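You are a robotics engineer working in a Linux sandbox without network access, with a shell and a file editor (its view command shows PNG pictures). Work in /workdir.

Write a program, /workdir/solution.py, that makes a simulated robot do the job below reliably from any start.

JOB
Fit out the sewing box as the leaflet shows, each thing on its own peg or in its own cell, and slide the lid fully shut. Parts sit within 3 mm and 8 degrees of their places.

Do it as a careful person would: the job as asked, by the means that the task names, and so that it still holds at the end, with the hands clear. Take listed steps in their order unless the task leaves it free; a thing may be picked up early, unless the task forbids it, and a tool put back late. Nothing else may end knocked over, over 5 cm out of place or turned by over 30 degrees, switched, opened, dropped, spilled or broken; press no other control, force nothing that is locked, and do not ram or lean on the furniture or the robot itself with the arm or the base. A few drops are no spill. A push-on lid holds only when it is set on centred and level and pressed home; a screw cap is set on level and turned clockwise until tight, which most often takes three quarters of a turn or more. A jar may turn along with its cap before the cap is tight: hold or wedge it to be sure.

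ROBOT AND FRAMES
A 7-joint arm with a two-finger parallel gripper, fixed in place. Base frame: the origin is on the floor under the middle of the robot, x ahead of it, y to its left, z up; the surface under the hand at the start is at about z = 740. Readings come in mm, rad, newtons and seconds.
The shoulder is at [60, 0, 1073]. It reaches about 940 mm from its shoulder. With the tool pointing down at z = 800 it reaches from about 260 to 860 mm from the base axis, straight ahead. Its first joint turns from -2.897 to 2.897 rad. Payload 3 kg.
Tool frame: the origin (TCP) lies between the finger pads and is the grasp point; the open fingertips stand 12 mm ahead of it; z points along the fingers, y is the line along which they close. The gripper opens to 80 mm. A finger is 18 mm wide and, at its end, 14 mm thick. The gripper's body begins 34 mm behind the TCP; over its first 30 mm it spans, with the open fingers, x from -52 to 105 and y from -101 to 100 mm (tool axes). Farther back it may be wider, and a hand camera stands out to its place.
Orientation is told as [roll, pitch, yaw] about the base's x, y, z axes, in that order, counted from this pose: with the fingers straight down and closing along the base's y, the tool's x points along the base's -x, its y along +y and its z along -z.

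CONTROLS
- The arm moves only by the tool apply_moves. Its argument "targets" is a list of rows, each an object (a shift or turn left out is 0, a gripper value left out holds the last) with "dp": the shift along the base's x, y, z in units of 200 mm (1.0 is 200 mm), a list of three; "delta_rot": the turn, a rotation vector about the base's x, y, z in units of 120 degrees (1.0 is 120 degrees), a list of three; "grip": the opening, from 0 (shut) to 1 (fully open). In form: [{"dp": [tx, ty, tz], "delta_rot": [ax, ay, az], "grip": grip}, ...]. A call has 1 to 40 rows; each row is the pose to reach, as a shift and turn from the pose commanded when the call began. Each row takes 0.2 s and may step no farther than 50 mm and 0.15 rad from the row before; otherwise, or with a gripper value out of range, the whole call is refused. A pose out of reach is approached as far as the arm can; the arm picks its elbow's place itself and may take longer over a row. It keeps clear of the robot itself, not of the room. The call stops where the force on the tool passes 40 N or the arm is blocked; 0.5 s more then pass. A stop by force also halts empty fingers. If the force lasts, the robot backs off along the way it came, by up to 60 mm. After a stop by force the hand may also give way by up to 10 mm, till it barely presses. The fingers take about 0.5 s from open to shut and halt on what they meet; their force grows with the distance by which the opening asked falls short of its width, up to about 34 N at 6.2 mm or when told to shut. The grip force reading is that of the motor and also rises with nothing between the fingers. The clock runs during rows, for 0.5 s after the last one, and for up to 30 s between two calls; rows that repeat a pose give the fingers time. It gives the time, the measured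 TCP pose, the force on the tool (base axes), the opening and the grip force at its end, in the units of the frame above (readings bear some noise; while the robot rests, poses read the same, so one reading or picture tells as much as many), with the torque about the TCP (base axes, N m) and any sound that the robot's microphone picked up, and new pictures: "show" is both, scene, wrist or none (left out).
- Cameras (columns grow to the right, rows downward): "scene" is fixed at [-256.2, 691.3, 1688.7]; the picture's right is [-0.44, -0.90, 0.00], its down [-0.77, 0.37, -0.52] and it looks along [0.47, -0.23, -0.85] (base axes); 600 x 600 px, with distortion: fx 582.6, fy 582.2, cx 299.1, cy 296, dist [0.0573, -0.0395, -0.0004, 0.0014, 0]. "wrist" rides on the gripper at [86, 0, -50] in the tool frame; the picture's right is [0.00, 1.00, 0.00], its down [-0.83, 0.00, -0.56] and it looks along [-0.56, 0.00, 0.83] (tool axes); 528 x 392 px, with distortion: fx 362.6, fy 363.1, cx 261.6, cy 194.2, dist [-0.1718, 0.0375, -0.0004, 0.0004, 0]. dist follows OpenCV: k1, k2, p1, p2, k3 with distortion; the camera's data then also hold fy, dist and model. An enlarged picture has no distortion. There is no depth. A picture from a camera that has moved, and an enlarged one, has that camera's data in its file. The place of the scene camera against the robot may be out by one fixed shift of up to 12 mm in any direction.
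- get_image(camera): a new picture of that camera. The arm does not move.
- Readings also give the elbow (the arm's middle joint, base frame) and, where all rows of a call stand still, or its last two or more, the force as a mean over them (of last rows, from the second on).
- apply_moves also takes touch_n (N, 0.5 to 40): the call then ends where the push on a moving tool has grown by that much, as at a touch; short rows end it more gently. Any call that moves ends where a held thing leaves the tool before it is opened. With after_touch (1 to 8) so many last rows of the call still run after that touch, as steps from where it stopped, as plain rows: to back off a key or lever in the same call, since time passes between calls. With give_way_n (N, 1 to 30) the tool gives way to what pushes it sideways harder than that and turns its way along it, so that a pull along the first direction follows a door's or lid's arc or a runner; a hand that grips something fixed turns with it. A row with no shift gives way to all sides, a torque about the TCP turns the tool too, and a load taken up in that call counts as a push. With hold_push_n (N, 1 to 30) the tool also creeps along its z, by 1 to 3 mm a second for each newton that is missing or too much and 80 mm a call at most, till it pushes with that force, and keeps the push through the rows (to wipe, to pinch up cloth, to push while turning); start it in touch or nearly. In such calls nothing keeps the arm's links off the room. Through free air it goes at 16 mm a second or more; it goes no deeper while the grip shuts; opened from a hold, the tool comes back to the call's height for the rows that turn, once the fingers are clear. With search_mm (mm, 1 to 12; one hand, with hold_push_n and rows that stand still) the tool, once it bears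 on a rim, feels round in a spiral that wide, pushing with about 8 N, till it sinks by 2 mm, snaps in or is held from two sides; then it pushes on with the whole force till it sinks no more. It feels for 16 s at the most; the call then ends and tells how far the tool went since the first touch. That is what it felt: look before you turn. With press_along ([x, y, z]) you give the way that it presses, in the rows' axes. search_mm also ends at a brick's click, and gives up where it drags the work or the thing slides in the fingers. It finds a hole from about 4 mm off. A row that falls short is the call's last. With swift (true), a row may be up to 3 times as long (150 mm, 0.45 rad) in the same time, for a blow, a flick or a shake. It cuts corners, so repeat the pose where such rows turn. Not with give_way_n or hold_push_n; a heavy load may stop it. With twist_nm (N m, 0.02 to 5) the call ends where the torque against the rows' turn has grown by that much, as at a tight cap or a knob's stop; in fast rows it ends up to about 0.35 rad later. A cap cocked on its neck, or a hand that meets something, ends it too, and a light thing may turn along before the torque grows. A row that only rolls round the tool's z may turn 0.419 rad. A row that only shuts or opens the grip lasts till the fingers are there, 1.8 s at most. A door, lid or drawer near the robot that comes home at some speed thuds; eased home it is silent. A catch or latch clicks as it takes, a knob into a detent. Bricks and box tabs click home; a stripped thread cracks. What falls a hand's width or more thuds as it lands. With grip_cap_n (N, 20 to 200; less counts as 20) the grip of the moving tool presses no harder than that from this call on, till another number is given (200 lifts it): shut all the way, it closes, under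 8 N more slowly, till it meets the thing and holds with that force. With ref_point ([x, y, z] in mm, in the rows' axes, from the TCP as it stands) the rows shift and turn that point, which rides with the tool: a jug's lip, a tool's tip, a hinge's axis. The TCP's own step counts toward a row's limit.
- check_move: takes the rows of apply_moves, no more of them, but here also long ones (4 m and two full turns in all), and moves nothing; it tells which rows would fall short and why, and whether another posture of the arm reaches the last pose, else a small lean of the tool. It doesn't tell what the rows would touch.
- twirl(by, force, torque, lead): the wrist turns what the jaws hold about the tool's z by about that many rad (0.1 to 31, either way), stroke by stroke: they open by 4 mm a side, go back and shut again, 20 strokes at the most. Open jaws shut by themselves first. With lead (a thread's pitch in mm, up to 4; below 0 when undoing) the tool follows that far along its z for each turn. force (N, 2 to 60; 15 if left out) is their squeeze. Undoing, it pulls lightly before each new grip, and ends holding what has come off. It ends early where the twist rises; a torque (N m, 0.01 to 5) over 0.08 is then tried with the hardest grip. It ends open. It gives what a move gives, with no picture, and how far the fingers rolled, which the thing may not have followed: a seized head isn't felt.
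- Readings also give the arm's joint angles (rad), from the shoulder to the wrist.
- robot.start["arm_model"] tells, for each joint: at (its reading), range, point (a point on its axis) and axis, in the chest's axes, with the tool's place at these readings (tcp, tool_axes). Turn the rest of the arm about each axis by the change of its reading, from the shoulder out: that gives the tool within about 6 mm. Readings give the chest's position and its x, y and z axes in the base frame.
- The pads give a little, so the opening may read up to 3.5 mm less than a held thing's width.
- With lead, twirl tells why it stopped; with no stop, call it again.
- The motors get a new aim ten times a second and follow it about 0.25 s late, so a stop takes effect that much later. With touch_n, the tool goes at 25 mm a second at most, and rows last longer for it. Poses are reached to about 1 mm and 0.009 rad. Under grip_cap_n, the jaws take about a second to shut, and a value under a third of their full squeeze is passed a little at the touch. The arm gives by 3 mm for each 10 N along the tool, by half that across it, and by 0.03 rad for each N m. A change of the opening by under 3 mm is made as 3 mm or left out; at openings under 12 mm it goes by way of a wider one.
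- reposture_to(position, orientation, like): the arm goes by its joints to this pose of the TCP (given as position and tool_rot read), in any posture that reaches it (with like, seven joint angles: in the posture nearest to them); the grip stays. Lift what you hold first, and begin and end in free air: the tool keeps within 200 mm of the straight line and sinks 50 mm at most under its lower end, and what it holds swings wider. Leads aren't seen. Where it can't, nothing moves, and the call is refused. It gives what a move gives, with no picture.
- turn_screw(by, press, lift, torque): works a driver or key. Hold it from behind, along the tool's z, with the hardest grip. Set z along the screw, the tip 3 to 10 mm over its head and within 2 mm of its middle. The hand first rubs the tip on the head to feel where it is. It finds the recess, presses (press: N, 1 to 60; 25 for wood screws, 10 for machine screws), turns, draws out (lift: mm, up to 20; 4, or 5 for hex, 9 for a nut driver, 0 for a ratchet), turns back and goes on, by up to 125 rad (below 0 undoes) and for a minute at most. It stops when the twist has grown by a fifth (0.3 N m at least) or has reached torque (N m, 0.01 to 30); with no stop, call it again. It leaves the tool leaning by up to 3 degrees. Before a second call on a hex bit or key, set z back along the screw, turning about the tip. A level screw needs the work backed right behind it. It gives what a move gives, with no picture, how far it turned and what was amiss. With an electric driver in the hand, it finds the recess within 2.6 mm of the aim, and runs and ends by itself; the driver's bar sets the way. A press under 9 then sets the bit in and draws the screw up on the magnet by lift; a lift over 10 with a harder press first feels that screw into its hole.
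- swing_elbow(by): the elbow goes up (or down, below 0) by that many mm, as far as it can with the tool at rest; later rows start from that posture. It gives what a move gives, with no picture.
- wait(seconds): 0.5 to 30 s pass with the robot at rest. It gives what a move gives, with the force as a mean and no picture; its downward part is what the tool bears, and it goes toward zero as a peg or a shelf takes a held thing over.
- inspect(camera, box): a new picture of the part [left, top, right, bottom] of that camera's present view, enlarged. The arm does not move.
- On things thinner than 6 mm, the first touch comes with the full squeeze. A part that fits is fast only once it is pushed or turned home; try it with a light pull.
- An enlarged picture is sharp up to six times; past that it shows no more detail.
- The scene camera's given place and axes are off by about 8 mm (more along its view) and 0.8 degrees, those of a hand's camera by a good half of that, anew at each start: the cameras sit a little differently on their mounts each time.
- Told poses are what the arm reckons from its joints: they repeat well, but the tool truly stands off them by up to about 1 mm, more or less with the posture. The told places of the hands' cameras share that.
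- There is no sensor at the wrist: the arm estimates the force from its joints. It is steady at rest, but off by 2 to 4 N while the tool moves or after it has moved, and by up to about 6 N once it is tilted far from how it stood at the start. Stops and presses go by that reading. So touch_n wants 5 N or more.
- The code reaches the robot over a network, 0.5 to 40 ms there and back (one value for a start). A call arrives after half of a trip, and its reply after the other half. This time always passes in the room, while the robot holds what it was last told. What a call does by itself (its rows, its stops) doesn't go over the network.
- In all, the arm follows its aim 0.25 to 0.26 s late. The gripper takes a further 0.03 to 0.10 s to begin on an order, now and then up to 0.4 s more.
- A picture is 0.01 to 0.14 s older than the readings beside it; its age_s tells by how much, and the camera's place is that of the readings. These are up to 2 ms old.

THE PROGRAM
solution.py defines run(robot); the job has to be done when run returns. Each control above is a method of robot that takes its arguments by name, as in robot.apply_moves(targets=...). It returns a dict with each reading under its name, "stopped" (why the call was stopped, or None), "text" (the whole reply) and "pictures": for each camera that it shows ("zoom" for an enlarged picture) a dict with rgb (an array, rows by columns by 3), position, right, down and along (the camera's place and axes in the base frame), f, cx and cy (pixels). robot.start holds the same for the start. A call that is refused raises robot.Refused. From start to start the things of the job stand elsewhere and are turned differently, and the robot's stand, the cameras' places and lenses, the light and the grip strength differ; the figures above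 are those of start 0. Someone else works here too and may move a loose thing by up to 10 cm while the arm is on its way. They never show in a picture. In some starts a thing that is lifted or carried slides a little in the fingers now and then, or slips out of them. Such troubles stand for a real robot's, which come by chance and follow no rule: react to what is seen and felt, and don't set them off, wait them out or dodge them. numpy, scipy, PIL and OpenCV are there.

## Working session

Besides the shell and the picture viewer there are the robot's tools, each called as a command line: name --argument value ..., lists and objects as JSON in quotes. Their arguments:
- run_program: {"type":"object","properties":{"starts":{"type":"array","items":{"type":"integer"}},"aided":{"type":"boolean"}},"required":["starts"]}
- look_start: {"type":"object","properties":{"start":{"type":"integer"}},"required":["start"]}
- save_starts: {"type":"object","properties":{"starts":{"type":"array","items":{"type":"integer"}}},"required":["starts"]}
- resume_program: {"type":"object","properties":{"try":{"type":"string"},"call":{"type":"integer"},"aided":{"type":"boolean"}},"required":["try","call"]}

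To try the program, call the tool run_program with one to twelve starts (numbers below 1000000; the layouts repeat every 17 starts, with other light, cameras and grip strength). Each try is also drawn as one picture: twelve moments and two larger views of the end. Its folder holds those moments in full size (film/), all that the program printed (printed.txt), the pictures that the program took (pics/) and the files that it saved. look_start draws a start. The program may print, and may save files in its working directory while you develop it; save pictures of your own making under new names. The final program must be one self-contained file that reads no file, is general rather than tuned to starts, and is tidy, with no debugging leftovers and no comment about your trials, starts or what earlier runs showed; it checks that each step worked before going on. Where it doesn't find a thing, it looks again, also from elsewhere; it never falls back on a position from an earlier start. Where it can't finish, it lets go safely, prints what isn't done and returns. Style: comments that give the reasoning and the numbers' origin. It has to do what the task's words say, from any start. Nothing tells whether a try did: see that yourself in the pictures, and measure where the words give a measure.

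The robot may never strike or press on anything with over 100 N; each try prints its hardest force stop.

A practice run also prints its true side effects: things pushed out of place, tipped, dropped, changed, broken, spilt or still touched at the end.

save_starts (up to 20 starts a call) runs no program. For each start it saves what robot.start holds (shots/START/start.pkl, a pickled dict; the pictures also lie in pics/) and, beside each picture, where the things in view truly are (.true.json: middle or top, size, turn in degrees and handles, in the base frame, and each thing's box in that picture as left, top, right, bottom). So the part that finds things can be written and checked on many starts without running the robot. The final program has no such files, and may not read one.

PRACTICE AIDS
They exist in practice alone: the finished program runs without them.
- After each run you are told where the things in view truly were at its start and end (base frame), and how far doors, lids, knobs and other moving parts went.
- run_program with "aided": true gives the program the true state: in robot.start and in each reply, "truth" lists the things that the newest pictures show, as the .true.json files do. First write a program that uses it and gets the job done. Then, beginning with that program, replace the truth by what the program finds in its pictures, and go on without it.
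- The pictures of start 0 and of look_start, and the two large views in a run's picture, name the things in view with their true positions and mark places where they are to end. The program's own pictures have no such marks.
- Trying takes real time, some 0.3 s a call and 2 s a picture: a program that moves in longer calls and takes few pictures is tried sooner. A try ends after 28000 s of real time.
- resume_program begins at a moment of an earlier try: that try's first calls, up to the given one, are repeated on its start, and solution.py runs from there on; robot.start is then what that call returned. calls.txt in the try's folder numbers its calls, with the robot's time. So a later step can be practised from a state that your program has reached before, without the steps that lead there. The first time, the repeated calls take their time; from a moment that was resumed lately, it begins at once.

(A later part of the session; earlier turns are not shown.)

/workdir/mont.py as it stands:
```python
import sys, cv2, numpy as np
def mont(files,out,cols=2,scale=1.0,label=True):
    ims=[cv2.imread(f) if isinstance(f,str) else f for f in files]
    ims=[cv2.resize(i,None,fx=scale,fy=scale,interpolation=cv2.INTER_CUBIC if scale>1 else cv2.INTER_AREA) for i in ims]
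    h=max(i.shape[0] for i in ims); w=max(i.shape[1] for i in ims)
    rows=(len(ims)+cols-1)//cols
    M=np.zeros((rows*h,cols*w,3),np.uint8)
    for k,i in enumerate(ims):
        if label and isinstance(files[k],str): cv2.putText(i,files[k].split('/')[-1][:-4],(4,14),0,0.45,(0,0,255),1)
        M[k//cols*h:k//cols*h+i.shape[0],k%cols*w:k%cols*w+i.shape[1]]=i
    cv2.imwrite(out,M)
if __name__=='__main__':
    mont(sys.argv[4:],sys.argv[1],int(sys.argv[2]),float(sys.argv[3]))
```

```bash
cd /workdir && cat dev/trace.py dev/rp.py dev/lib.py dev/sub.py
```

```text
# ======================= development trace (not part of the final program)
import time as _time, pickle as _pickle, traceback as _tb, resource as _res
np.set_printoptions(suppress=True, precision=1, linewidth=200)
_S = {"pics": [], "events": [], "job": None, "truth": [], "clock": 0}
_out = open("trace.txt", "w")
def _say(*a):
    print(f"[{_S['clock']:.0f}s p{len(_S['pics'])}]", *a, file=_out, flush=True)
class _Spy:
    def __init__(self, robot): self.r = robot; self.start = robot.start; self.Refused = robot.Refused
    def __getattr__(self, name):
        def call(**k):
            r = getattr(self.r, name)(**k); _S["clock"] = r.get("clock", _S["clock"])
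            for c, p in r.get("pictures", {}).items():
                _S["pics"].append((c, {a: b for a, b in p.items() if a != "rgb"}, _S["job"].arm.opening if _S["job"] else 80))
            if r.get("truth"): _S["truth"] = r["truth"]
            if name == "apply_moves" and (r["stopped"] or "out of reach" in r["text"]):
                _say("   STOP", str(r["stopped"])[:110], r["position"], r["ft_force"], r["gripper_width"], [l[:150] for l in r["text"].split("\n") if "reach" in l or "sound" in l])
            elif name == "apply_moves" and "sound" in r["text"]:
                _say("   ", [l[:150] for l in r["text"].split("\n") if "sound" in l])
            if name == "check_move" and _S.get("cm", 0) < 3: _S["cm"] = _S.get("cm", 0) + 1; _say("check", {a: b for a, b in r.items() if a != "pictures"})
            return r
        return call
def _event(name, part=None, **k):
    b = _S["job"].bench
    _S["events"].append(dict(name=name, pic=len(_S["pics"]), part=None if part is None else b.parts.index(part), poses=[None if p.pose is None else p.pose.copy() for p in b.parts],
        held=None if b.held is None else b.parts.index(b.held), hold=None if b.hold is None else b.hold.copy(), tool=b.arm.pose.copy(), truth=_S["truth"], **k))
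def _true(part):
    key = {"box": "sewing box", "divider holder": "XX", "bobbin": "cream bobbin", "tape measure": "tape"}.get(part.kind.name, part.kind.name.replace(" reel", " silk"))
    ts = [t for t in _S["truth"] if key in t["name"]]
    if not ts or part.pose is None: return ""
    t = min(ts, key=lambda t: norm(part.middle - t["centre"]))
    return f"| est-true {part.middle - t['centre']} tilt {t['tilt']} yaw {t['yaw']}"
def _where(part):
    if part.pose is None: return "NONE"
    return f"{carry(inv(_S['job'].box.pose), part.middle)} tilt {angle(part.pose[:3, 2], Z):.0f} yaw {heading(part.pose[:3, 0]):.0f}"
def _tool(T):
    return f"(tilt {angle(T[:3, 2], -Z):.0f} spin {spin(T):.0f} r {norm((T[:3, 3] - SHOULDER)[:2]):.0f})"
def _wrap(cls, name, after):
    if not hasattr(cls, name): return
    f = getattr(cls, name)
    def g(self, *a, **k):
        before = _S["job"].bench.hold if _S["job"] else None
        r = f(self, *a, **k); _S["before"] = before; after(self, r, *a); return r
    setattr(cls, name, g)
def _stock(b, r):
    _S["camera"] = (b.camera.error, b.camera.gains, b.camera.table_warmth); _S["board"] = b.board
    _S["extras"] = [[(t.shape.solids, t.pose) for t in ts] for ts in (b.ground, b.leaflet, b.clutter)]
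    _say("stock box", b.box.pose[:3, 3], "offset", b.arm.offset, " ".join(_S.pop("sc", [])), "leaflet", len(b.leaflet), "missing", [p.kind.name for p in b.parts if p.pose is None]); _event("stock")
_wrap(Bench, "take_stock", _stock)
_wrap(Bench, "fit", lambda b, r, part, *a: _S.setdefault("sc", []).append(f"fit{r[0]:.2f}"))
_wrap(Bench, "find", lambda b, r, part, *a: _S.setdefault("sc", []).append("find" + ",".join(f"{x[0]:.2f}" for x in r[:3])))
def _loc(b, r, part, *a):
    e = part.errors() if r and hasattr(part, "errors") and part.base.pose is not None else (99, 0)
    _say("locate", part.kind.name, " ".join(_S.pop("sc", [])[-6:]), _where(part) if e[0] > 9 else f"HOME err {e[0]:.1f} mm {e[1]:.1f} deg {carry(inv(part.home), part.middle) - part.shape.middle}", _true(part)); _event("locate", part)
_wrap(Bench, "locate", _loc)
_wrap(Job, "choose", lambda j, r, part: _say(f"  plan final={r[1]} cost {r[0].cost:.1f} grip {r[0].grip.cost:.1f} w {r[0].grip.width} rooms {np.array(r[0].rooms)}", *map(_tool, r[0].tools)))
_wrap(Job, "grasp", lambda j, r, part, *a: (_say("  grasp", r, "opening", j.arm.opening), _event("pick", part)))
def _hold(j, r, view):
    h0, h1, m = _S["before"], j.bench.hold, j.bench.held.shape.middle
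    _say(f"  hold {r:.2f} moved {carry(h1, m) - carry(h0, m)} turned {np.degrees(rotvec(h0, h1))}", _true(j.bench.held)); _event("hold", j.bench.held)
_wrap(Job, "measure_hold", _hold)
def _track(b, r, part, views):
    last = _S.get("box"); _S["box"] = b.box.pose
    if not r or (last is not None and norm((last - b.box.pose)[:3, 3]) > 0.9): _say("  track", part.kind.name, r, f"{likeness(part.kind, part.pose, views, b.cover(part)):.2f}", b.box.pose[:3, 3], f"{heading(b.box.pose[:3, 0]):.1f}"); _event("track", part)
_wrap(Bench, "track", _track)
_wrap(Bench, "watch_box", lambda b, r, *a: _say("  watch", (inv(a[0]) @ r)[:3, 3] if a else r[:3, 3] - b.box.pose[:3, 3], "force", b.arm.force))
_wrap(Bench, "find_tab", lambda b, r, part, *a: _say("  tab", _where(part), _true(part)))
_wrap(Job, "lid_depth", lambda j, r: _say(f"  lid depth {r:.1f}", carry(inv(j.lid_pose(0)), j.lid.pose[:3, 3]), np.degrees(rotvec(j.lid_pose(0), j.lid.pose))))
_wrap(Job, "recheck", lambda j, r: (_say("recheck", " ".join(_S.pop("sc", [])), [f"{p.errors()[0]:.1f}" for p in j.steps if p.pose is not None and p.base.pose is not None]), _event("recheck")))
_let = Job.let_go
def _let_go(self, *a):
    part = self.bench.held; P = self.arm.pose @ self.bench.hold
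    _say("  let go", "off home", carry(inv(part.home), carry(P, part.shape.middle)) - part.shape.middle if hasattr(part, "home") else "", "force", self.arm.force); _event("let", part)
    return _let(self, *a)
Job.let_go = _let_go
_init = Job.__init__
def _new(self, robot):
    _init(self, robot); _S["job"] = self
    if _ONLY is not None: self.steps = [p for i, p in enumerate(self.steps) if i in _ONLY]
Job.__init__ = _new
_run = run
def run(robot):
    try:
        _run(_Spy(robot))
    except Exception:
        _say(_tb.format_exc()); print(_tb.format_exc()[-600:])
    finally:
        u = _res.getrusage(_res.RUSAGE_SELF); _say(f"end cpu {u.ru_utime:.0f}s mem {u.ru_maxrss / 1000:.0f} MB")
        _S.pop("job"); _pickle.dump(_S, open("trace.pkl", "wb"))
from lib import *
import cv2
exec(src('z'))
class Replay:
    def __init__(s,d):
        d=glob.glob(f'/workdir/runs/{d}*')[0]; s.S=S=pickle.load(open(d+'/trace.pkl','rb')); s.ev=S['events']
        s.files=[f for f in sorted(glob.glob(d+'/pics/*.png'),key=lambda f:int(f.split('/')[-1].split('_')[0])) if not f.split('/')[-1].startswith('000')]
        class R: start=pickle.load(open('/workdir/shots/0/start.pkl','rb'))
        s.job=Job(R()); s.b=b=s.job.bench; b.camera.error,b.camera.gains,b.camera.table_warmth=S['camera']; b.board=S['board']
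        def mk(sol,pose):
            sh=Shape(1); sh.solids=sol; return Thing(sh,pose)
        b.ground,b.leaflet,b.clutter=[[mk(*t) for t in ts] for ts in S['extras']]
    def view(s,n):
        "n counts from 1, as p<n> in the trace"
        c,p,o=s.S['pics'][n-1]; return View(dict(p,rgb=cv2.imread(s.files[n-1])[:,:,::-1].copy()),s.b.camera,o)
    def at(s,e):
        b=s.b
        for p,P in zip(b.parts,e['poses']): p.pose=None if P is None else P.copy()
        b.held=None if e['held'] is None else b.parts[e['held']]; b.hold=e['hold']; b.arm.pose=b.arm.aim=e['tool']
        return None if e['part'] is None else b.parts[e['part']]
    def event(s,pic,name=None): return [e for e in s.ev if e['pic']==pic and name in (None,e['name'])][0]
import sys,pickle,glob,json,time
sys.path.insert(0,'/workdir'); sys.path.insert(0,'/workdir/meas')
from mont import mont
import numpy as np
np.set_printoptions(suppress=True,precision=2,linewidth=220)
def src(upto='z'):
    return ''.join(open(f).read() for f in sorted(glob.glob('/workdir/src/*.py')) if f.split('/')[-1][0]<=upto)
def survey(s):
    d=glob.glob(f'/workdir/runs/01[01]_start{s}')[0]
    L=pickle.load(open(d+'/log.pkl','rb')); D={}; n='start'
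    for c,p,*r in L:
        if c=='name': n=p
        else: D.setdefault(n,[]).append(p)
    truth,c,yaw=pickle.load(open(d+'/truth.pkl','rb'))
    return D,truth,c,yaw
def draw(view,items,scale=1,crop=None):
    """items: (shape,pose)"""
    import cv2
    from numpy.linalg import inv
    im=view.rgb[:,:,::-1]; o=np.zeros(2)
    if crop is not None:
        c=view.project(np.array(crop[0],float)); h=int(crop[1]*view.scale(np.array(crop[0],float))); o=np.round(c-h)
        im=cv2.getRectSubPix(np.ascontiguousarray(im),(2*h+1,2*h+1),(float(o[0]+h),float(o[1]+h))); scale=crop[2]/(2*h+1)
    im=cv2.resize(im,None,fx=scale,fy=scale,interpolation=cv2.INTER_CUBIC)
    for shape,pose in items:
        P=shape.outline((inv(pose)@np.r_[view.eye,1])[:3])[0]; P=P@pose[:3,:3].T+pose[:3,3]; P=P[view.sees(P)]
        for u in view.project(P)-o:
            cv2.circle(im,tuple(np.round(((u+.5)*scale-.5)*16).astype(int)),8,(0,255,0),-1,cv2.LINE_AA,4)
    return im
def sub(f,a,b):
    f='/workdir/src/'+f if '/' not in f else f
    s=open(f).read(); assert s.count(a)==1,(f,a,s.count(a)); open(f,'w').write(s.replace(a,b))
```

run_program --starts '[0,1]' --aided true

```text
start 0: the program ran to its end; ended at 951 s after 531 calls; force stops 0; side effects: none; picture: runs/015_start0/film.png
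truly, at the start (base frame, mm): walnut sewing box middle [352.0, 571.0, 778.0], turned -45.0 degrees; long divider middle [45.0, 808.0, 757.0], turned -136.0 degrees; short divider middle [147.0, 719.0, 772.0], turned 45.0 degrees; short divider middle [183.0, 684.0, 772.0], turned 45.0 degrees; pink silk reel middle [584.0, 426.0, 766.0], turned -177.0 degrees; orange silk reel middle [483.0, 467.0, 766.0], turned 160.0 degrees; green silk reel middle [521.0, 532.0, 766.0], turned 132.0 degrees; purple silk reel middle [556.0, 488.0, 766.0], turned 133.0 degrees; brass thimble middle [694.0, 485.0, 750.0], turned -154.0 degrees; bobbin block middle [44.0, 526.0, 763.0], turned -111.0 degrees; cream bobbin middle [477.0, 342.0, 755.0], turned -30.0 degrees; cream bobbin middle [364.0, 229.0, 755.0], turned -158.0 degrees; cream bobbin middle [277.0, 282.0, 755.0], turned 14.0 degrees; cream bobbin middle [321.0, 257.0, 755.0], turned 167.0 degrees; red pincushion middle [-68.0, 618.0, 767.0], turned -21.0 degrees; round tape measure middle [465.0, 176.0, 758.0], turned 50.0 degrees
truly, at the end (base frame, mm): walnut sewing box middle [352.0, 572.0, 778.0], turned -44.0 degrees; long divider middle [361.0, 582.0, 771.0], turned -44.0 degrees; short divider middle [306.0, 578.0, 771.0], turned 46.0 degrees; short divider middle [360.0, 527.0, 771.0], turned 46.0 degrees; pink silk reel middle [322.0, 662.0, 771.0], turned -71.0 degrees; orange silk reel middle [352.0, 633.0, 771.0], turned -154.0 degrees; green silk reel middle [382.0, 603.0, 771.0], turned 148.0 degrees; purple silk reel middle [412.0, 574.0, 771.0], turned 59.0 degrees; brass thimble middle [443.0, 544.0, 780.0], turned -169.0 degrees; bobbin block middle [333.0, 552.0, 768.0], turned 136.0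 degrees; cream bobbin middle [357.0, 556.0, 778.0], turned 21.0 degrees; cream bobbin middle [334.0, 577.0, 778.0], turned -50.0 degrees; cream bobbin middle [331.0, 528.0, 778.0], turned -121.0 degrees; cream bobbin middle [309.0, 549.0, 778.0], turned -15.0 degrees; red pincushion middle [280.0, 604.0, 772.0], turned 115.0 degrees; round tape measure middle [387.0, 500.0, 763.0], turned -26.0 degrees
Done: all parts are in place and the lid is shut.

start 1: the program ran to its end; ended at 732 s after 394 calls; force stops 0; side effects: none; picture: runs/015_start1/film.png
truly, at the start (base frame, mm): walnut sewing box middle [390.0, 460.0, 778.0], turned -45.0 degrees; long divider middle [152.0, 644.0, 772.0], turned 45.0 degrees; short divider middle [186.0, 610.0, 772.0], turned 45.0 degrees; short divider middle [221.0, 575.0, 772.0], turned 45.0 degrees; pink silk reel middle [667.0, 254.0, 766.0], turned -7.0 degrees; orange silk reel middle [661.0, 353.0, 752.0], turned 123.0 degrees; green silk reel middle [796.0, 370.0, 757.0], turned -94.0 degrees; purple silk reel middle [503.0, 504.0, 757.0], turned -151.0 degrees; brass thimble middle [518.0, 311.0, 759.0], turned 33.0 degrees; bobbin block middle [146.0, 499.0, 763.0], turned 142.0 degrees; cream bobbin middle [327.0, 182.0, 755.0], turned -158.0 degrees; cream bobbin middle [235.0, 214.0, 746.0], turned -59.0 degrees; cream bobbin middle [454.0, 198.0, 755.0], turned 127.0 degrees; cream bobbin middle [447.0, 18.0, 755.0], turned -136.0 degrees; red pincushion middle [22.0, 598.0, 767.0], turned -75.0 degrees; round tape measure middle [471.0, 132.0, 758.0], turned 53.0 degrees
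truly, at the end (base frame, mm): walnut sewing box middle [389.0, 457.0, 778.0], turned -46.0 degrees; long divider middle [398.0, 465.0, 771.0], turned -46.0 degrees; short divider middle [343.0, 464.0, 771.0], turned 44.0 degrees; short divider middle [395.0, 411.0, 771.0], turned 44.0 degrees; pink silk reel middle [362.0, 547.0, 771.0], turned 66.0 degrees; orange silk reel middle [661.0, 353.0, 752.0], turned 123.0 degrees; green silk reel middle [796.0, 370.0, 757.0], turned -94.0 degrees; purple silk reel middle [449.0, 457.0, 771.0], turned -152.0 degrees; brass thimble middle [478.0, 426.0, 780.0], turned -43.0 degrees; bobbin block middle [368.0, 437.0, 768.0], turned -46.0 degrees; cream bobbin middle [392.0, 439.0, 778.0], turned -94.0 degrees; cream bobbin middle [365.0, 412.0, 778.0], turned -149.0 degrees; cream bobbin middle [371.0, 461.0, 778.0], turned -99.0 degrees; cream bobbin middle [343.0, 435.0, 778.0], turned -46.0 degrees; red pincushion middle [318.0, 491.0, 772.0], turned -70.0 degrees; round tape measure middle [421.0, 383.0, 763.0], turned -19.0 degrees
Not done: the orange reel is not in its place; the green reel is not in its place; the lid is not shut
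```

```bash
cd /workdir && cut -c1-200 runs/015_start0/trace.txt
```

```text
[59s p16] locate long divider find0.67 find0.66 find0.72 find0.81,0.80,0.80 fit0.39 find0.59 [-384.5  -46.4    8.6] tilt 0 yaw -136 | est-true [ 0.5 -0.2 -0.6] tilt 0 yaw -136.0
[59s p16] stock box [352.3 571.3 748. ] offset [ 0.8  0.4 -0.5]  leaflet 1 missing []
[67s p18] locate long divider fit0.57 find0.57 [-385.   -44.9    7.6] tilt 0 yaw -136 | est-true [ 1.2  1.1 -1.6] tilt 0 yaw -136.0
[67s p18]   plan final=True cost 4.2 grip 0.6 w 5 rooms [10.   6.3] (tilt 15 spin -92 r 805) (tilt 15 spin 28 r 655)
[76s p19]   grasp True opening 4.1
[83s p20]   hold 0.51 moved [ 0.1  0.3 -1.3] turned [ 0.1  0.6 -0. ] | est-true [-0.4  0.6  0.1] tilt 0 yaw -44.0
[90s p20]   let go off home [-0.4  0.2  0.3] force [-0.9 -1.2  1. ]
[98s p22] locate long divider fit0.52 find0.52 HOME err 0.7 mm 0.1 deg [ 0.2  0.3 -0.6] | est-true [ 0.4  0.2 -0.3] tilt 0 yaw -45.0
[110s p24] locate short divider fit0.49 find0.48 [-250.3  -38.3   22.8] tilt 0 yaw 45 | est-true [-0.1  0.3 -1.1] tilt 0 yaw 45.0
[110s p24]   plan final=True cost 0.1 grip 0.0 w 5 rooms [ 7.9 10. ] (tilt 0 spin -83 r 725) (tilt 0 spin -66 r 628)
[117s p25]   grasp True opening 4.2
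[121s p26]   hold 0.36 moved [ 0.2  0.  -1. ] turned [0.3 1.4 0. ] | est-true [-0.2  0.1  0.4] tilt 1 yaw 46.0
[129s p26]   let go off home [-0.2  0.3  0.6] force [-2.4 -2.3  3.5]
[137s p28] locate short divider fit0.45 find0.46 HOME err 0.8 mm 0.3 deg [-0.8  0.   0. ] | est-true [-0.1 -0.9  0.3] tilt 0 yaw 46.0
[145s p30] locate short divider fit0.52 find0.53 [-200.   -37.8   23.2] tilt 0 yaw 45 | est-true [ 0.1  0.6 -0.6] tilt 0 yaw 45.0
[145s p30]   plan final=True cost 0.0 grip 0.0 w 5 rooms [ 8.4 10. ] (tilt 0 spin -79 r 696) (tilt 0 spin -60 r 605)
[152s p31]   grasp True opening 4.2
[156s p32]   hold 0.35 moved [ 0.1  0.2 -0.2] turned [0.1 0.1 0.2] | est-true [ 0.7  0.8 -0.7] tilt 0 yaw 45.0
[164s p32]   let go off home [-0.   0.1  0.5] force [-0.4  0.4  0.4]
[172s p34] locate short divider fit0.43 find0.42 HOME err 0.7 mm 0.1 deg [-0.3  0.3 -0.6] | est-true [-0.2 -0.1 -0.5] tilt 0 yaw 46.0
[179s p36] locate pink reel fit0.64 [266.9  60.1  17.6] tilt 0 yaw 0 | est-true [ 0.5  1.  -0.2] tilt 0 yaw -177.0
[179s p36]   plan final=True cost 11.7 grip 4.9 w 25.9 rooms [10.  3.] (tilt 15 spin -99 r 675) (tilt 15 spin -23 r 708)
[192s p37]   grasp True opening 24.7
[197s p38]   hold 0.66 moved [0.4 0.3 0.2] turned [ 0.1  0.  -0. ] | est-true [ 0.3  0.2 -0.6] tilt 0 yaw -71.0
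[202s p38]   let go off home [ 0.3 -0.3 25.5] force [-1.1 -0.8 -0.7]
[212s p40] locate pink reel fit0.61 HOME err 0.6 mm 0.0 deg [ 0.2  0.2 -0.4] | est-true [ 0.8  0.  -0.1] tilt 0 yaw -71.0
[218s p42] locate orange reel fit0.68 [165.9  17.9  17.6] tilt 0 yaw -0 | est-true [-0.   0.8 -0.1] tilt 0 yaw 160.0
[218s p42]   plan final=True cost 3.1 grip 0.4 w 25.9 rooms [9.5 6.7] (tilt 0 spin -93 r 631) (tilt 0 spin -65 r 696)
[228s p43]   grasp True opening 25.2
[232s p44]   hold 0.50 moved [ 0.1  0.2 -0.4] turned [-0.5  0.3  0. ] | est-true [ 0.2  0.7 -0.1] tilt 1 yaw -155.0
[237s p44]   let go off home [-0.  -0.2 16.7] force [-2.6  0.2 -0.4]
[245s p46] locate orange reel fit0.62 HOME err 0.4 mm 0.0 deg [ 0.   0.3 -0.2] | est-true [0.7 0.9 0.3] tilt 0 yaw -154.0
[252s p48] locate green reel fit0.67 [148.1  90.8  17.1] tilt 0 yaw -0 | est-true [ 0.5  0.5 -0.4] tilt 0 yaw 132.0
[252s p48]   plan final=True cost 3.2 grip 0.4 w 25.9 rooms [9.8 6.5] (tilt 0 spin -64 r 705) (tilt 0 spin -61 r 683)
[259s p49]   grasp True opening 24.5
[263s p50]   hold 0.58 moved [ 0.1  0.  -0.2] turned [ 0.3  0.3 -0. ] | est-true [ 0.1  0.4 -0.4] tilt 0 yaw 148.0
[268s p50]   let go off home [ 0.  -0.  17.2] force [-1.1 -1.  -0.5]
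[277s p52] locate green reel fit0.65 HOME err 0.5 mm 0.0 deg [-0.3  0.3 -0.3] | est-true [ 0.3  0.6 -0. ] tilt 0 yaw 148.0
[283s p54] locate purple reel fit0.64 [204.3  83.6  17.4] tilt 0 yaw 0 | est-true [ 0.4 -0.1 -0.3] tilt 0 yaw 133.0
[283s p54]   plan final=True cost 3.2 grip 0.4 w 25.9 rooms [10.   6.6] (tilt 0 spin 30 r 696) (tilt 0 spin -58 r 672)
[292s p55]   grasp True opening 25.0
[297s p56]   hold 0.57 moved [ 0.2  0.2 -0.1] turned [-0.3  0.1  0. ] | est-true [ 0.   0.9 -0. ] tilt 0 yaw 59.0
[302s p56]   let go off home [ 0.2  0.2 17.9] force [-1.8 -0.3  0.4]
[309s p58] locate purple reel fit0.63 HOME err 0.4 mm 0.0 deg [-0.   0.2 -0.4] | est-true [ 0.4  0.8 -0.2] tilt 0 yaw 58.0
[316s p60] locate thimble fit0.62 [304.4 178.9   1.9] tilt 0 yaw -0 | est-true [0.6 0.2 0.2] tilt 0 yaw -154.0
[316s p60]   plan final=True cost 11.4 grip 1.4 w 16.5 rooms [6.3 1.8] (tilt 30 spin 112 r 793) (tilt 30 spin 80 r 661)
[329s p61]   grasp True opening 14.8
[335s p62]   hold 0.45 moved [-0.2 -0.2 -0. ] turned [-0.1 -0.3 -0.1] | est-true [ 0.4  0.4 -0.4] tilt 1 yaw -169.0
[340s p62]   let go off home [0.2 0.5 6.7] force [-0.5 -0.5  0.3]
[350s p64] locate thimble fit0.38 find0.26,0.18 HOME err 1.1 mm 0.0 deg [ 0.8  0.3 -0.6] | est-true [0.4 0.4 0. ] tilt 0 yaw -169.0
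[359s p66] locate bobbin block fit0.58 find0.58 [-187.5 -248.8   15.2] tilt 0 yaw 69 | est-true [0.4 0.3 0.4] tilt 0 yaw -111.0
[359s p66]   plan final=True cost 11.3 grip 1.9 w 36.2 rooms [10.   5.5] (tilt 0 spin 20 r 534) (tilt 0 spin -63 r 634)
[370s p67]   grasp True opening 35.0
[376s p68]   hold 0.35 moved [-0.5  0.2  0.5] turned [ 0.1 -1.1  0.1] | est-true [ 0.7  1.  -0.5] tilt 1 yaw 136.0
[381s p68]   let go off home [ 0.   0.1 16.9] force [-0.4  0.2  0.3]
[390s p70] locate bobbin block fit0.37 find0.37,0.17 HOME err 0.7 mm 0.3 deg [-0.3 -0.1 -0.7] | est-true [0.6 0.1 0. ] tilt 0 yaw 136.0
[399s p72] locate bobbin fit0.72 [ 248.1 -235.4    6.6] tilt 0 yaw 0 | est-true [ 0.1  0.8 -0.3] tilt 0 yaw -158.0
[399s p72]   plan final=True cost 17.4 grip 4.9 w 20.2 rooms [9.1 1. ] (tilt 0 spin -67 r 381) (tilt 0 spin 11 r 639)
[409s p73]   grasp True opening 19.0
[415s p74]   hold 0.31 moved [-0.1  0.3 -1.1] turned [-0.4 -0.1  0. ] | est-true [-0.2  1.  -0.6] tilt 3 yaw -50.0
[420s p74]   let go off home [ 0.2  0.4 11.2] force [-1.3 -0.3  1. ]
[428s p76] locate bobbin fit0.58 find0.60 HOME err 0.9 mm 0.0 deg [-0.3 -0.1  0.8] | est-true [ 0.4  0.8 -0.8] tilt 0 yaw -50.0
[434s p78] locate bobbin fit0.74 [249.9 -75.6   6.1] tilt 0 yaw 0 | est-true [ 0.6  0.6 -0.7] tilt 0 yaw -30.0
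[434s p78]   plan final=True cost 14.4 grip 4.9 w 20.2 rooms [6.3 1.4] (tilt 15 spin 50 r 540) (tilt 15 spin 74 r 628)
[444s p79]   grasp True opening 18.5
[449s p80]   hold 0.51 moved [ 0.1  0.1 -1.1] turned [ 0.3 -0.5  0.1] | est-true [-0.4  0.3 -0.4] tilt 3 yaw 16.0
[454s p80]   let go off home [-0.5 -0.5 11.9] force [-0.1  0.1  0.3]
[462s p82] locate bobbin fit0.58 find0.59 HOME err 1.3 mm 0.0 deg [0.1 0.7 1.1] | est-true [ 0.1  0.2 -0.5] tilt 0 yaw 21.0
[470s p84] locate bobbin fit0.72 [ 198.  -245.5    6.8] tilt 0 yaw -0 | est-true [ 0.5  0.7 -0.1] tilt 0 yaw 167.0
[470s p84]   plan final=False cost 2.9 grip 1.4 w 20.2 rooms [5.8 5. ] (tilt 0 spin 0 r 367) (tilt 0 spin -87 r 540)
[481s p85]   grasp True opening 18.9
[486s p86]   hold 0.50 moved [0.  0.  0.4] turned [-0.1 -0.2 -0. ] | est-true [ 1.3  0.5 -0.3] tilt 0 yaw 76.0
[490s p86]   let go off home [241.5 -26.  -22.2] force [-0.8  0.2  2.6]
[497s p88] locate bobbin fit0.73 [225.2 -73.2   6.5] tilt 0 yaw -90 | est-true [ 0.6  0.5 -0.2] tilt 0 yaw 76.0
[497s p88]   plan final=False cost 3.0 grip 1.4 w 20.2 rooms [5.6 5. ] (tilt 0 spin 108 r 540) (tilt 0 spin -87 r 540)
[510s p89]   grasp True opening 18.5
[518s p90]   hold 0.39 moved [-0.   0.1  0.2] turned [-0.1 -0.2  0. ] | est-true [ 0.4  0.8 -0.1] tilt 0 yaw -118.0
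[523s p90]    STOP stopped in row 12: the force on the tool changed by as much as was asked; the commanded pose now lies on the r [460.4, 360.9, 765.8] [-0.9, 0.6, 1.5] 18.5 []
[523s p90]   let go off home [241.2 -26.6 -21.9] force [-0.9  0.6  1.5]
[530s p92] locate bobbin fit0.73 [224.7 -73.7   6.5] tilt 0 yaw 75 | est-true [-0.   0.5 -0.3] tilt 0 yaw -118.0
[530s p92]   plan final=False cost 3.0 grip 1.4 w 20.2 rooms [5.6 5. ] (tilt 0 spin -12 r 540) (tilt 0 spin -87 r 540)
[539s p93]   grasp True opening 18.9
[544s p94]   hold 0.46 moved [ 0.   0.2 -0.1] turned [-0.1 -0.  -0. ] | est-true [ 1.6  0.2 -0.3] tilt 0 yaw 165.0
[548s p94]   let go off home [242.1 -26.7 -22.3] force [-1.8 -1.1  2.5]
[555s p96] locate bobbin fit0.70 [225.4 -74.2   6.5] tilt 0 yaw -0 | est-true [ 0.1  0.7 -0.3] tilt 0 yaw 165.0
[555s p96]   plan final=False cost 3.0 grip 1.4 w 20.2 rooms [5.6 5. ] (tilt 0 spin 18 r 539) (tilt 0 spin -87 r 540)
[564s p97]   grasp True opening 18.5
[570s p98]   hold 0.45 moved [-0.1  0.1 -0.5] turned [-0.1  0.1 -0. ] | est-true [ 0.7  0.3 -0.8] tilt 0 yaw 62.0
[574s p98]   let go off home [241.1 -26.2 -22.2] force [-3.4 -0.8  3.9]
[582s p100] locate bobbin fit0.71 [224.3 -73.4   6.4] tilt 0 yaw -105 | est-true [ 0.9  1.  -0.4] tilt 0 yaw 62.0
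[582s p100]   plan final=False cost 3.0 grip 1.4 w 20.2 rooms [5.5 5. ] (tilt 0 spin 3 r 540) (tilt 0 spin -87 r 540)
[591s p101]   grasp True opening 18.4
[596s p102]   hold 0.37 moved [0.  0.1 0.3] turned [-0.1  0.   0. ] | est-true [ 1.3  0.7 -0.6] tilt 0 yaw -27.0
[600s p102]   let go off home [241.4 -26.6 -22. ] force [-2.1 -0.4  2.5]
[607s p104] locate bobbin fit0.72 [225.1 -74.    6.8] tilt 0 yaw 165 | est-true [-0.  0.  0.] tilt 0 yaw -27.0
[607s p104]   plan final=False cost 2.9 grip 1.4 w 20.2 rooms [5.9 5. ] (tilt 0 spin -12 r 540) (tilt 0 spin -87 r 540)
[617s p105]   grasp True opening 18.9
[622s p106]   hold 0.41 moved [0.1 0.1 0.7] turned [-0.1 -0.1 -0. ] | est-true [ 0.6  1.  -0.2] tilt 0 yaw -102.0
[625s p106]   let go off home [241.9 -26.  -22.1] force [-2.3 -1.1  2. ]
[633s p108] locate bobbin fit0.73 [225.5 -73.6   6.4] tilt 0 yaw 90 | est-true [ 0.6  0.1 -0.3] tilt 0 yaw -102.0
[633s p108]   plan final=False cost 3.0 grip 1.4 w 20.2 rooms [5.6 5. ] (tilt 0 spin 3 r 540) (tilt 0 spin -87 r 540)
[642s p109]   grasp True opening 18.9
[647s p110]   hold 0.45 moved [-0.2  0.1 -0.6] turned [-0.   0.1  0. ] | est-true [ 0.7  1.2 -0.2] tilt 0 yaw 166.0
[651s p110]   let go off home [241.3 -26.2 -21.8] force [-1.  -0.6  2.4]
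[658s p112] locate bobbin fit0.70 [225.1 -73.3   6.5] tilt 0 yaw 0 | est-true [ 0.4  0.6 -0.2] tilt 0 yaw 166.0
[658s p112]   plan final=False cost 3.0 grip 1.4 w 20.2 rooms [5.6 5. ] (tilt 0 spin -72 r 540) (tilt 0 spin -87 r 540)
[668s p113]   grasp True opening 18.5
[671s p114]   hold 0.55 moved [-0.2  0.1 -1. ] turned [-0.1  0.2 -0. ] | est-true [ 0.7  0.7 -0.6] tilt 1 yaw 151.0
[675s p114]   let go off home [241.2 -26.3 -21.9] force [-1.6 -0.5  1.9]
[683s p116] locate bobbin fit0.73 [224.8 -73.7   6.4] tilt 0 yaw -15 | est-true [-0.   0.5 -0.3] tilt 0 yaw 151.0
[683s p116]   plan final=False cost 3.0 grip 1.4 w 20.2 rooms [5.5 5. ] (tilt 0 spin -12 r 540) (tilt 0 spin -87 r 540)
[692s p117]   grasp True opening 18.5
[697s p118]   hold 0.46 moved [-0.1  0.  -0.2] turned [ 0.3 -0.9  0. ] | est-true [0.8 0.6 0.1] tilt 3 yaw 72.0
[701s p118]    STOP stopped in row 12: the force on the tool changed by as much as was asked; the commanded pose now lies on the r [460.8, 360.6, 766.4] [-1.5, 1.0, 1.1] 18.4 []
[701s p118]   let go off home [241.6 -26.6 -21.6] force [-1.5  1.   1.1]
[711s p120] locate bobbin fit0.75 [ 149.  -258.5    6.5] tilt 0 yaw -0 | est-true [ 0.5  0.7 -0.4] tilt 0 yaw 14.0
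[711s p120]   plan final=True cost 17.5 grip 4.9 w 20.2 rooms [9.  0.9] (tilt 0 spin 68 r 357) (tilt 0 spin -77 r 593)
[720s p121]   grasp True opening 18.4
[727s p122]   hold 0.36 moved [-0.3  0.1 -1.2] turned [-0.1 -0.6 -0. ] | est-true [ 0.6  0.2 -0.4] tilt 1 yaw -121.0
[732s p122]   let go off home [-0.  -0.1 11.7] force [-1.3  0.3  0.7]
[742s p124]   track box True 0.62 [352.1 571.6 748.2] -44.4
[742s p124] locate bobbin fit0.52 find0.53 HOME err 0.9 mm 0.0 deg [-0.1  0.2  0.8] | est-true [ 0.4  0.6 -0.9] tilt 0 yaw -122.0
[749s p126] locate tape measure fit0.77 [ 357.8 -202.8    9.8] tilt 0 yaw -0 | est-true [ 0.5  0.2 -0.1] tilt 0 yaw 50.0
[762s p129]   tab [ 357.8 -202.8    9.8] tilt 0 yaw 32 | est-true [ 0.5  0.2 -0.1] tilt 0 yaw 50.0
[762s p129]   plan final=True cost 19.1 grip 2.8 w 50 rooms [8.6 2. ] (tilt 15 spin 103 r 440) (tilt 15 spin -6 r 599)
[775s p130]   grasp True opening 48.5
[780s p131]   hold 0.67 moved [-0.2  0.1  0. ] turned [ 0.3 -0.5  0.1] | est-true [ 0.1  0.5 -0.5] tilt 1 yaw -26.0
[785s p131]   let go off home [ 0.1 -0.1 17.6] force [-1.2 -0.5  0.6]
[793s p133] locate tape measure fit0.67 HOME err 0.9 mm 0.1 deg [ 0.7  0.2 -0.5] | est-true [ 1.   0.2 -0.3] tilt 0 yaw -26.0
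[801s p135] locate pincushion fit0.46 find0.46 [-332.  -260.8   18. ] tilt 0 yaw -0 | est-true [ 0.5 -0.2 -1.2] tilt 0 yaw -21.0
[801s p135]   plan final=True cost 21.3 grip 1.4 w 49.6 rooms [4.3 2.1] (tilt 15 spin -107 r 629) (tilt 15 spin 61 r 644)
[813s p136]   grasp True opening 48.6
[820s p137]   hold 0.63 moved [-0.1  0.1 -0.3] turned [-0.3 -1.   0.1] | est-true [-0.1  0.5  0.1] tilt 1 yaw 114.0
[825s p137]   let go off home [ 0.3  0.  22.1] force [-1.   0.3  0.6]
[833s p139] locate pincushion fit0.54 find0.55 HOME err 1.4 mm 0.1 deg [ 0.5  0.5 -1.2] | est-true [ 0.5  0.3 -0.9] tilt 0 yaw 114.0
[854s p144] locate bobbin fit0.68 fit0.56 fit0.34 fit0.50 fit0.59 fit0.73 [225.4 -74.2   6.3] tilt 0 yaw -90 | est-true [ 0.2  0.7 -0.3] tilt 0 yaw 71.0
[854s p144]   plan final=True cost 26.8 grip 4.9 w 20.2 rooms [9.1 0.5] (tilt 0 spin 63 r 540) (tilt 0 spin -50 r 603)
[864s p145]   grasp True opening 18.5
[869s p146]   hold 0.33 moved [-0.1  0.2 -0.5] turned [-0.1 -0.2 -0. ] | est-true [ 0.3  0.3 -0.2] tilt 0 yaw -15.0
[874s p146]   let go off home [-1.   0.4 11.6] force [-0.6  1.2  0.4]
[883s p148] locate bobbin fit0.62 HOME err 1.1 mm 0.0 deg [ 0.1 -0.1  1.1] | est-true [ 0.5  0.8 -0.5] tilt 0 yaw -16.0
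[883s p148] recheck fit0.64 fit0.66 fit0.53 ['0.5', '1.2', '0.7', '0.7', '0.5', '0.4', '0.2', '0.9', '0.8', '1.3', '1.4', '1.1', '1.4', '0.8', '1.2']
[890s p150] locate lid fit0.75 [   2.4 -183.4   11.8] tilt 0 yaw -44 
[890s p150]   lid depth 0.0 [-231.1 -183.4  -49.9] [-0.  0.  0.]
[898s p151]   grasp True opening 23.0
[898s p152]   hold 0.64 moved [-0.   0.   1.2] turned [ 0.7  0.2 -0.1] 
[903s p153]   hold 0.40 moved [-0.   0.   0.3] turned [ 0.1 -0.2 -0.2] 
[907s p154]   watch [  7.3 -12.9   4.9] force [-1.4  0.6 -1. ]
[912s p155]   watch [-0.1  0.3  0. ] force [ 0.2 -0.8 -0.6]
[912s p155]   lid depth 15.8 [-15.8  -0.3  -1. ] [ 0.   0.  -0.2]
[916s p156]   watch [-1.3  0.1  0. ] force [-2.1 -1.2 -1. ]
[916s p156]   lid depth 44.0 [-44.   -0.3  -1. ] [-0.1  0.  -0.1]
[916s p156]   lid depth 44.0 [-44.   -0.3  -1. ] [-0.1  0.  -0.1]
[921s p156]   let go off home  force [-1.  -0.6 -2.9]
[929s p158]   track box True 0.63 [353.3 572.2 748.4] -44.1
[929s p158] locate lid fit0.76 [101.8  -0.3  61.2] tilt 0 yaw -44 
[929s p158]   lid depth 131.7 [-131.7   -0.3   -0.5] [ 0.   0.  -0.4]
[950s p160]   track box True 0.59 [352.6 572.8 748.2] -44.1
[950s p160] locate lid fit0.71 [ 2.2  0.  61.2] tilt 0 yaw -44 
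[950s p160]   lid depth 231.3 [-231.3    0.    -0.5] [ 0.  0. -0.]
[951s p160] end cpu 108s mem 262 MB
```

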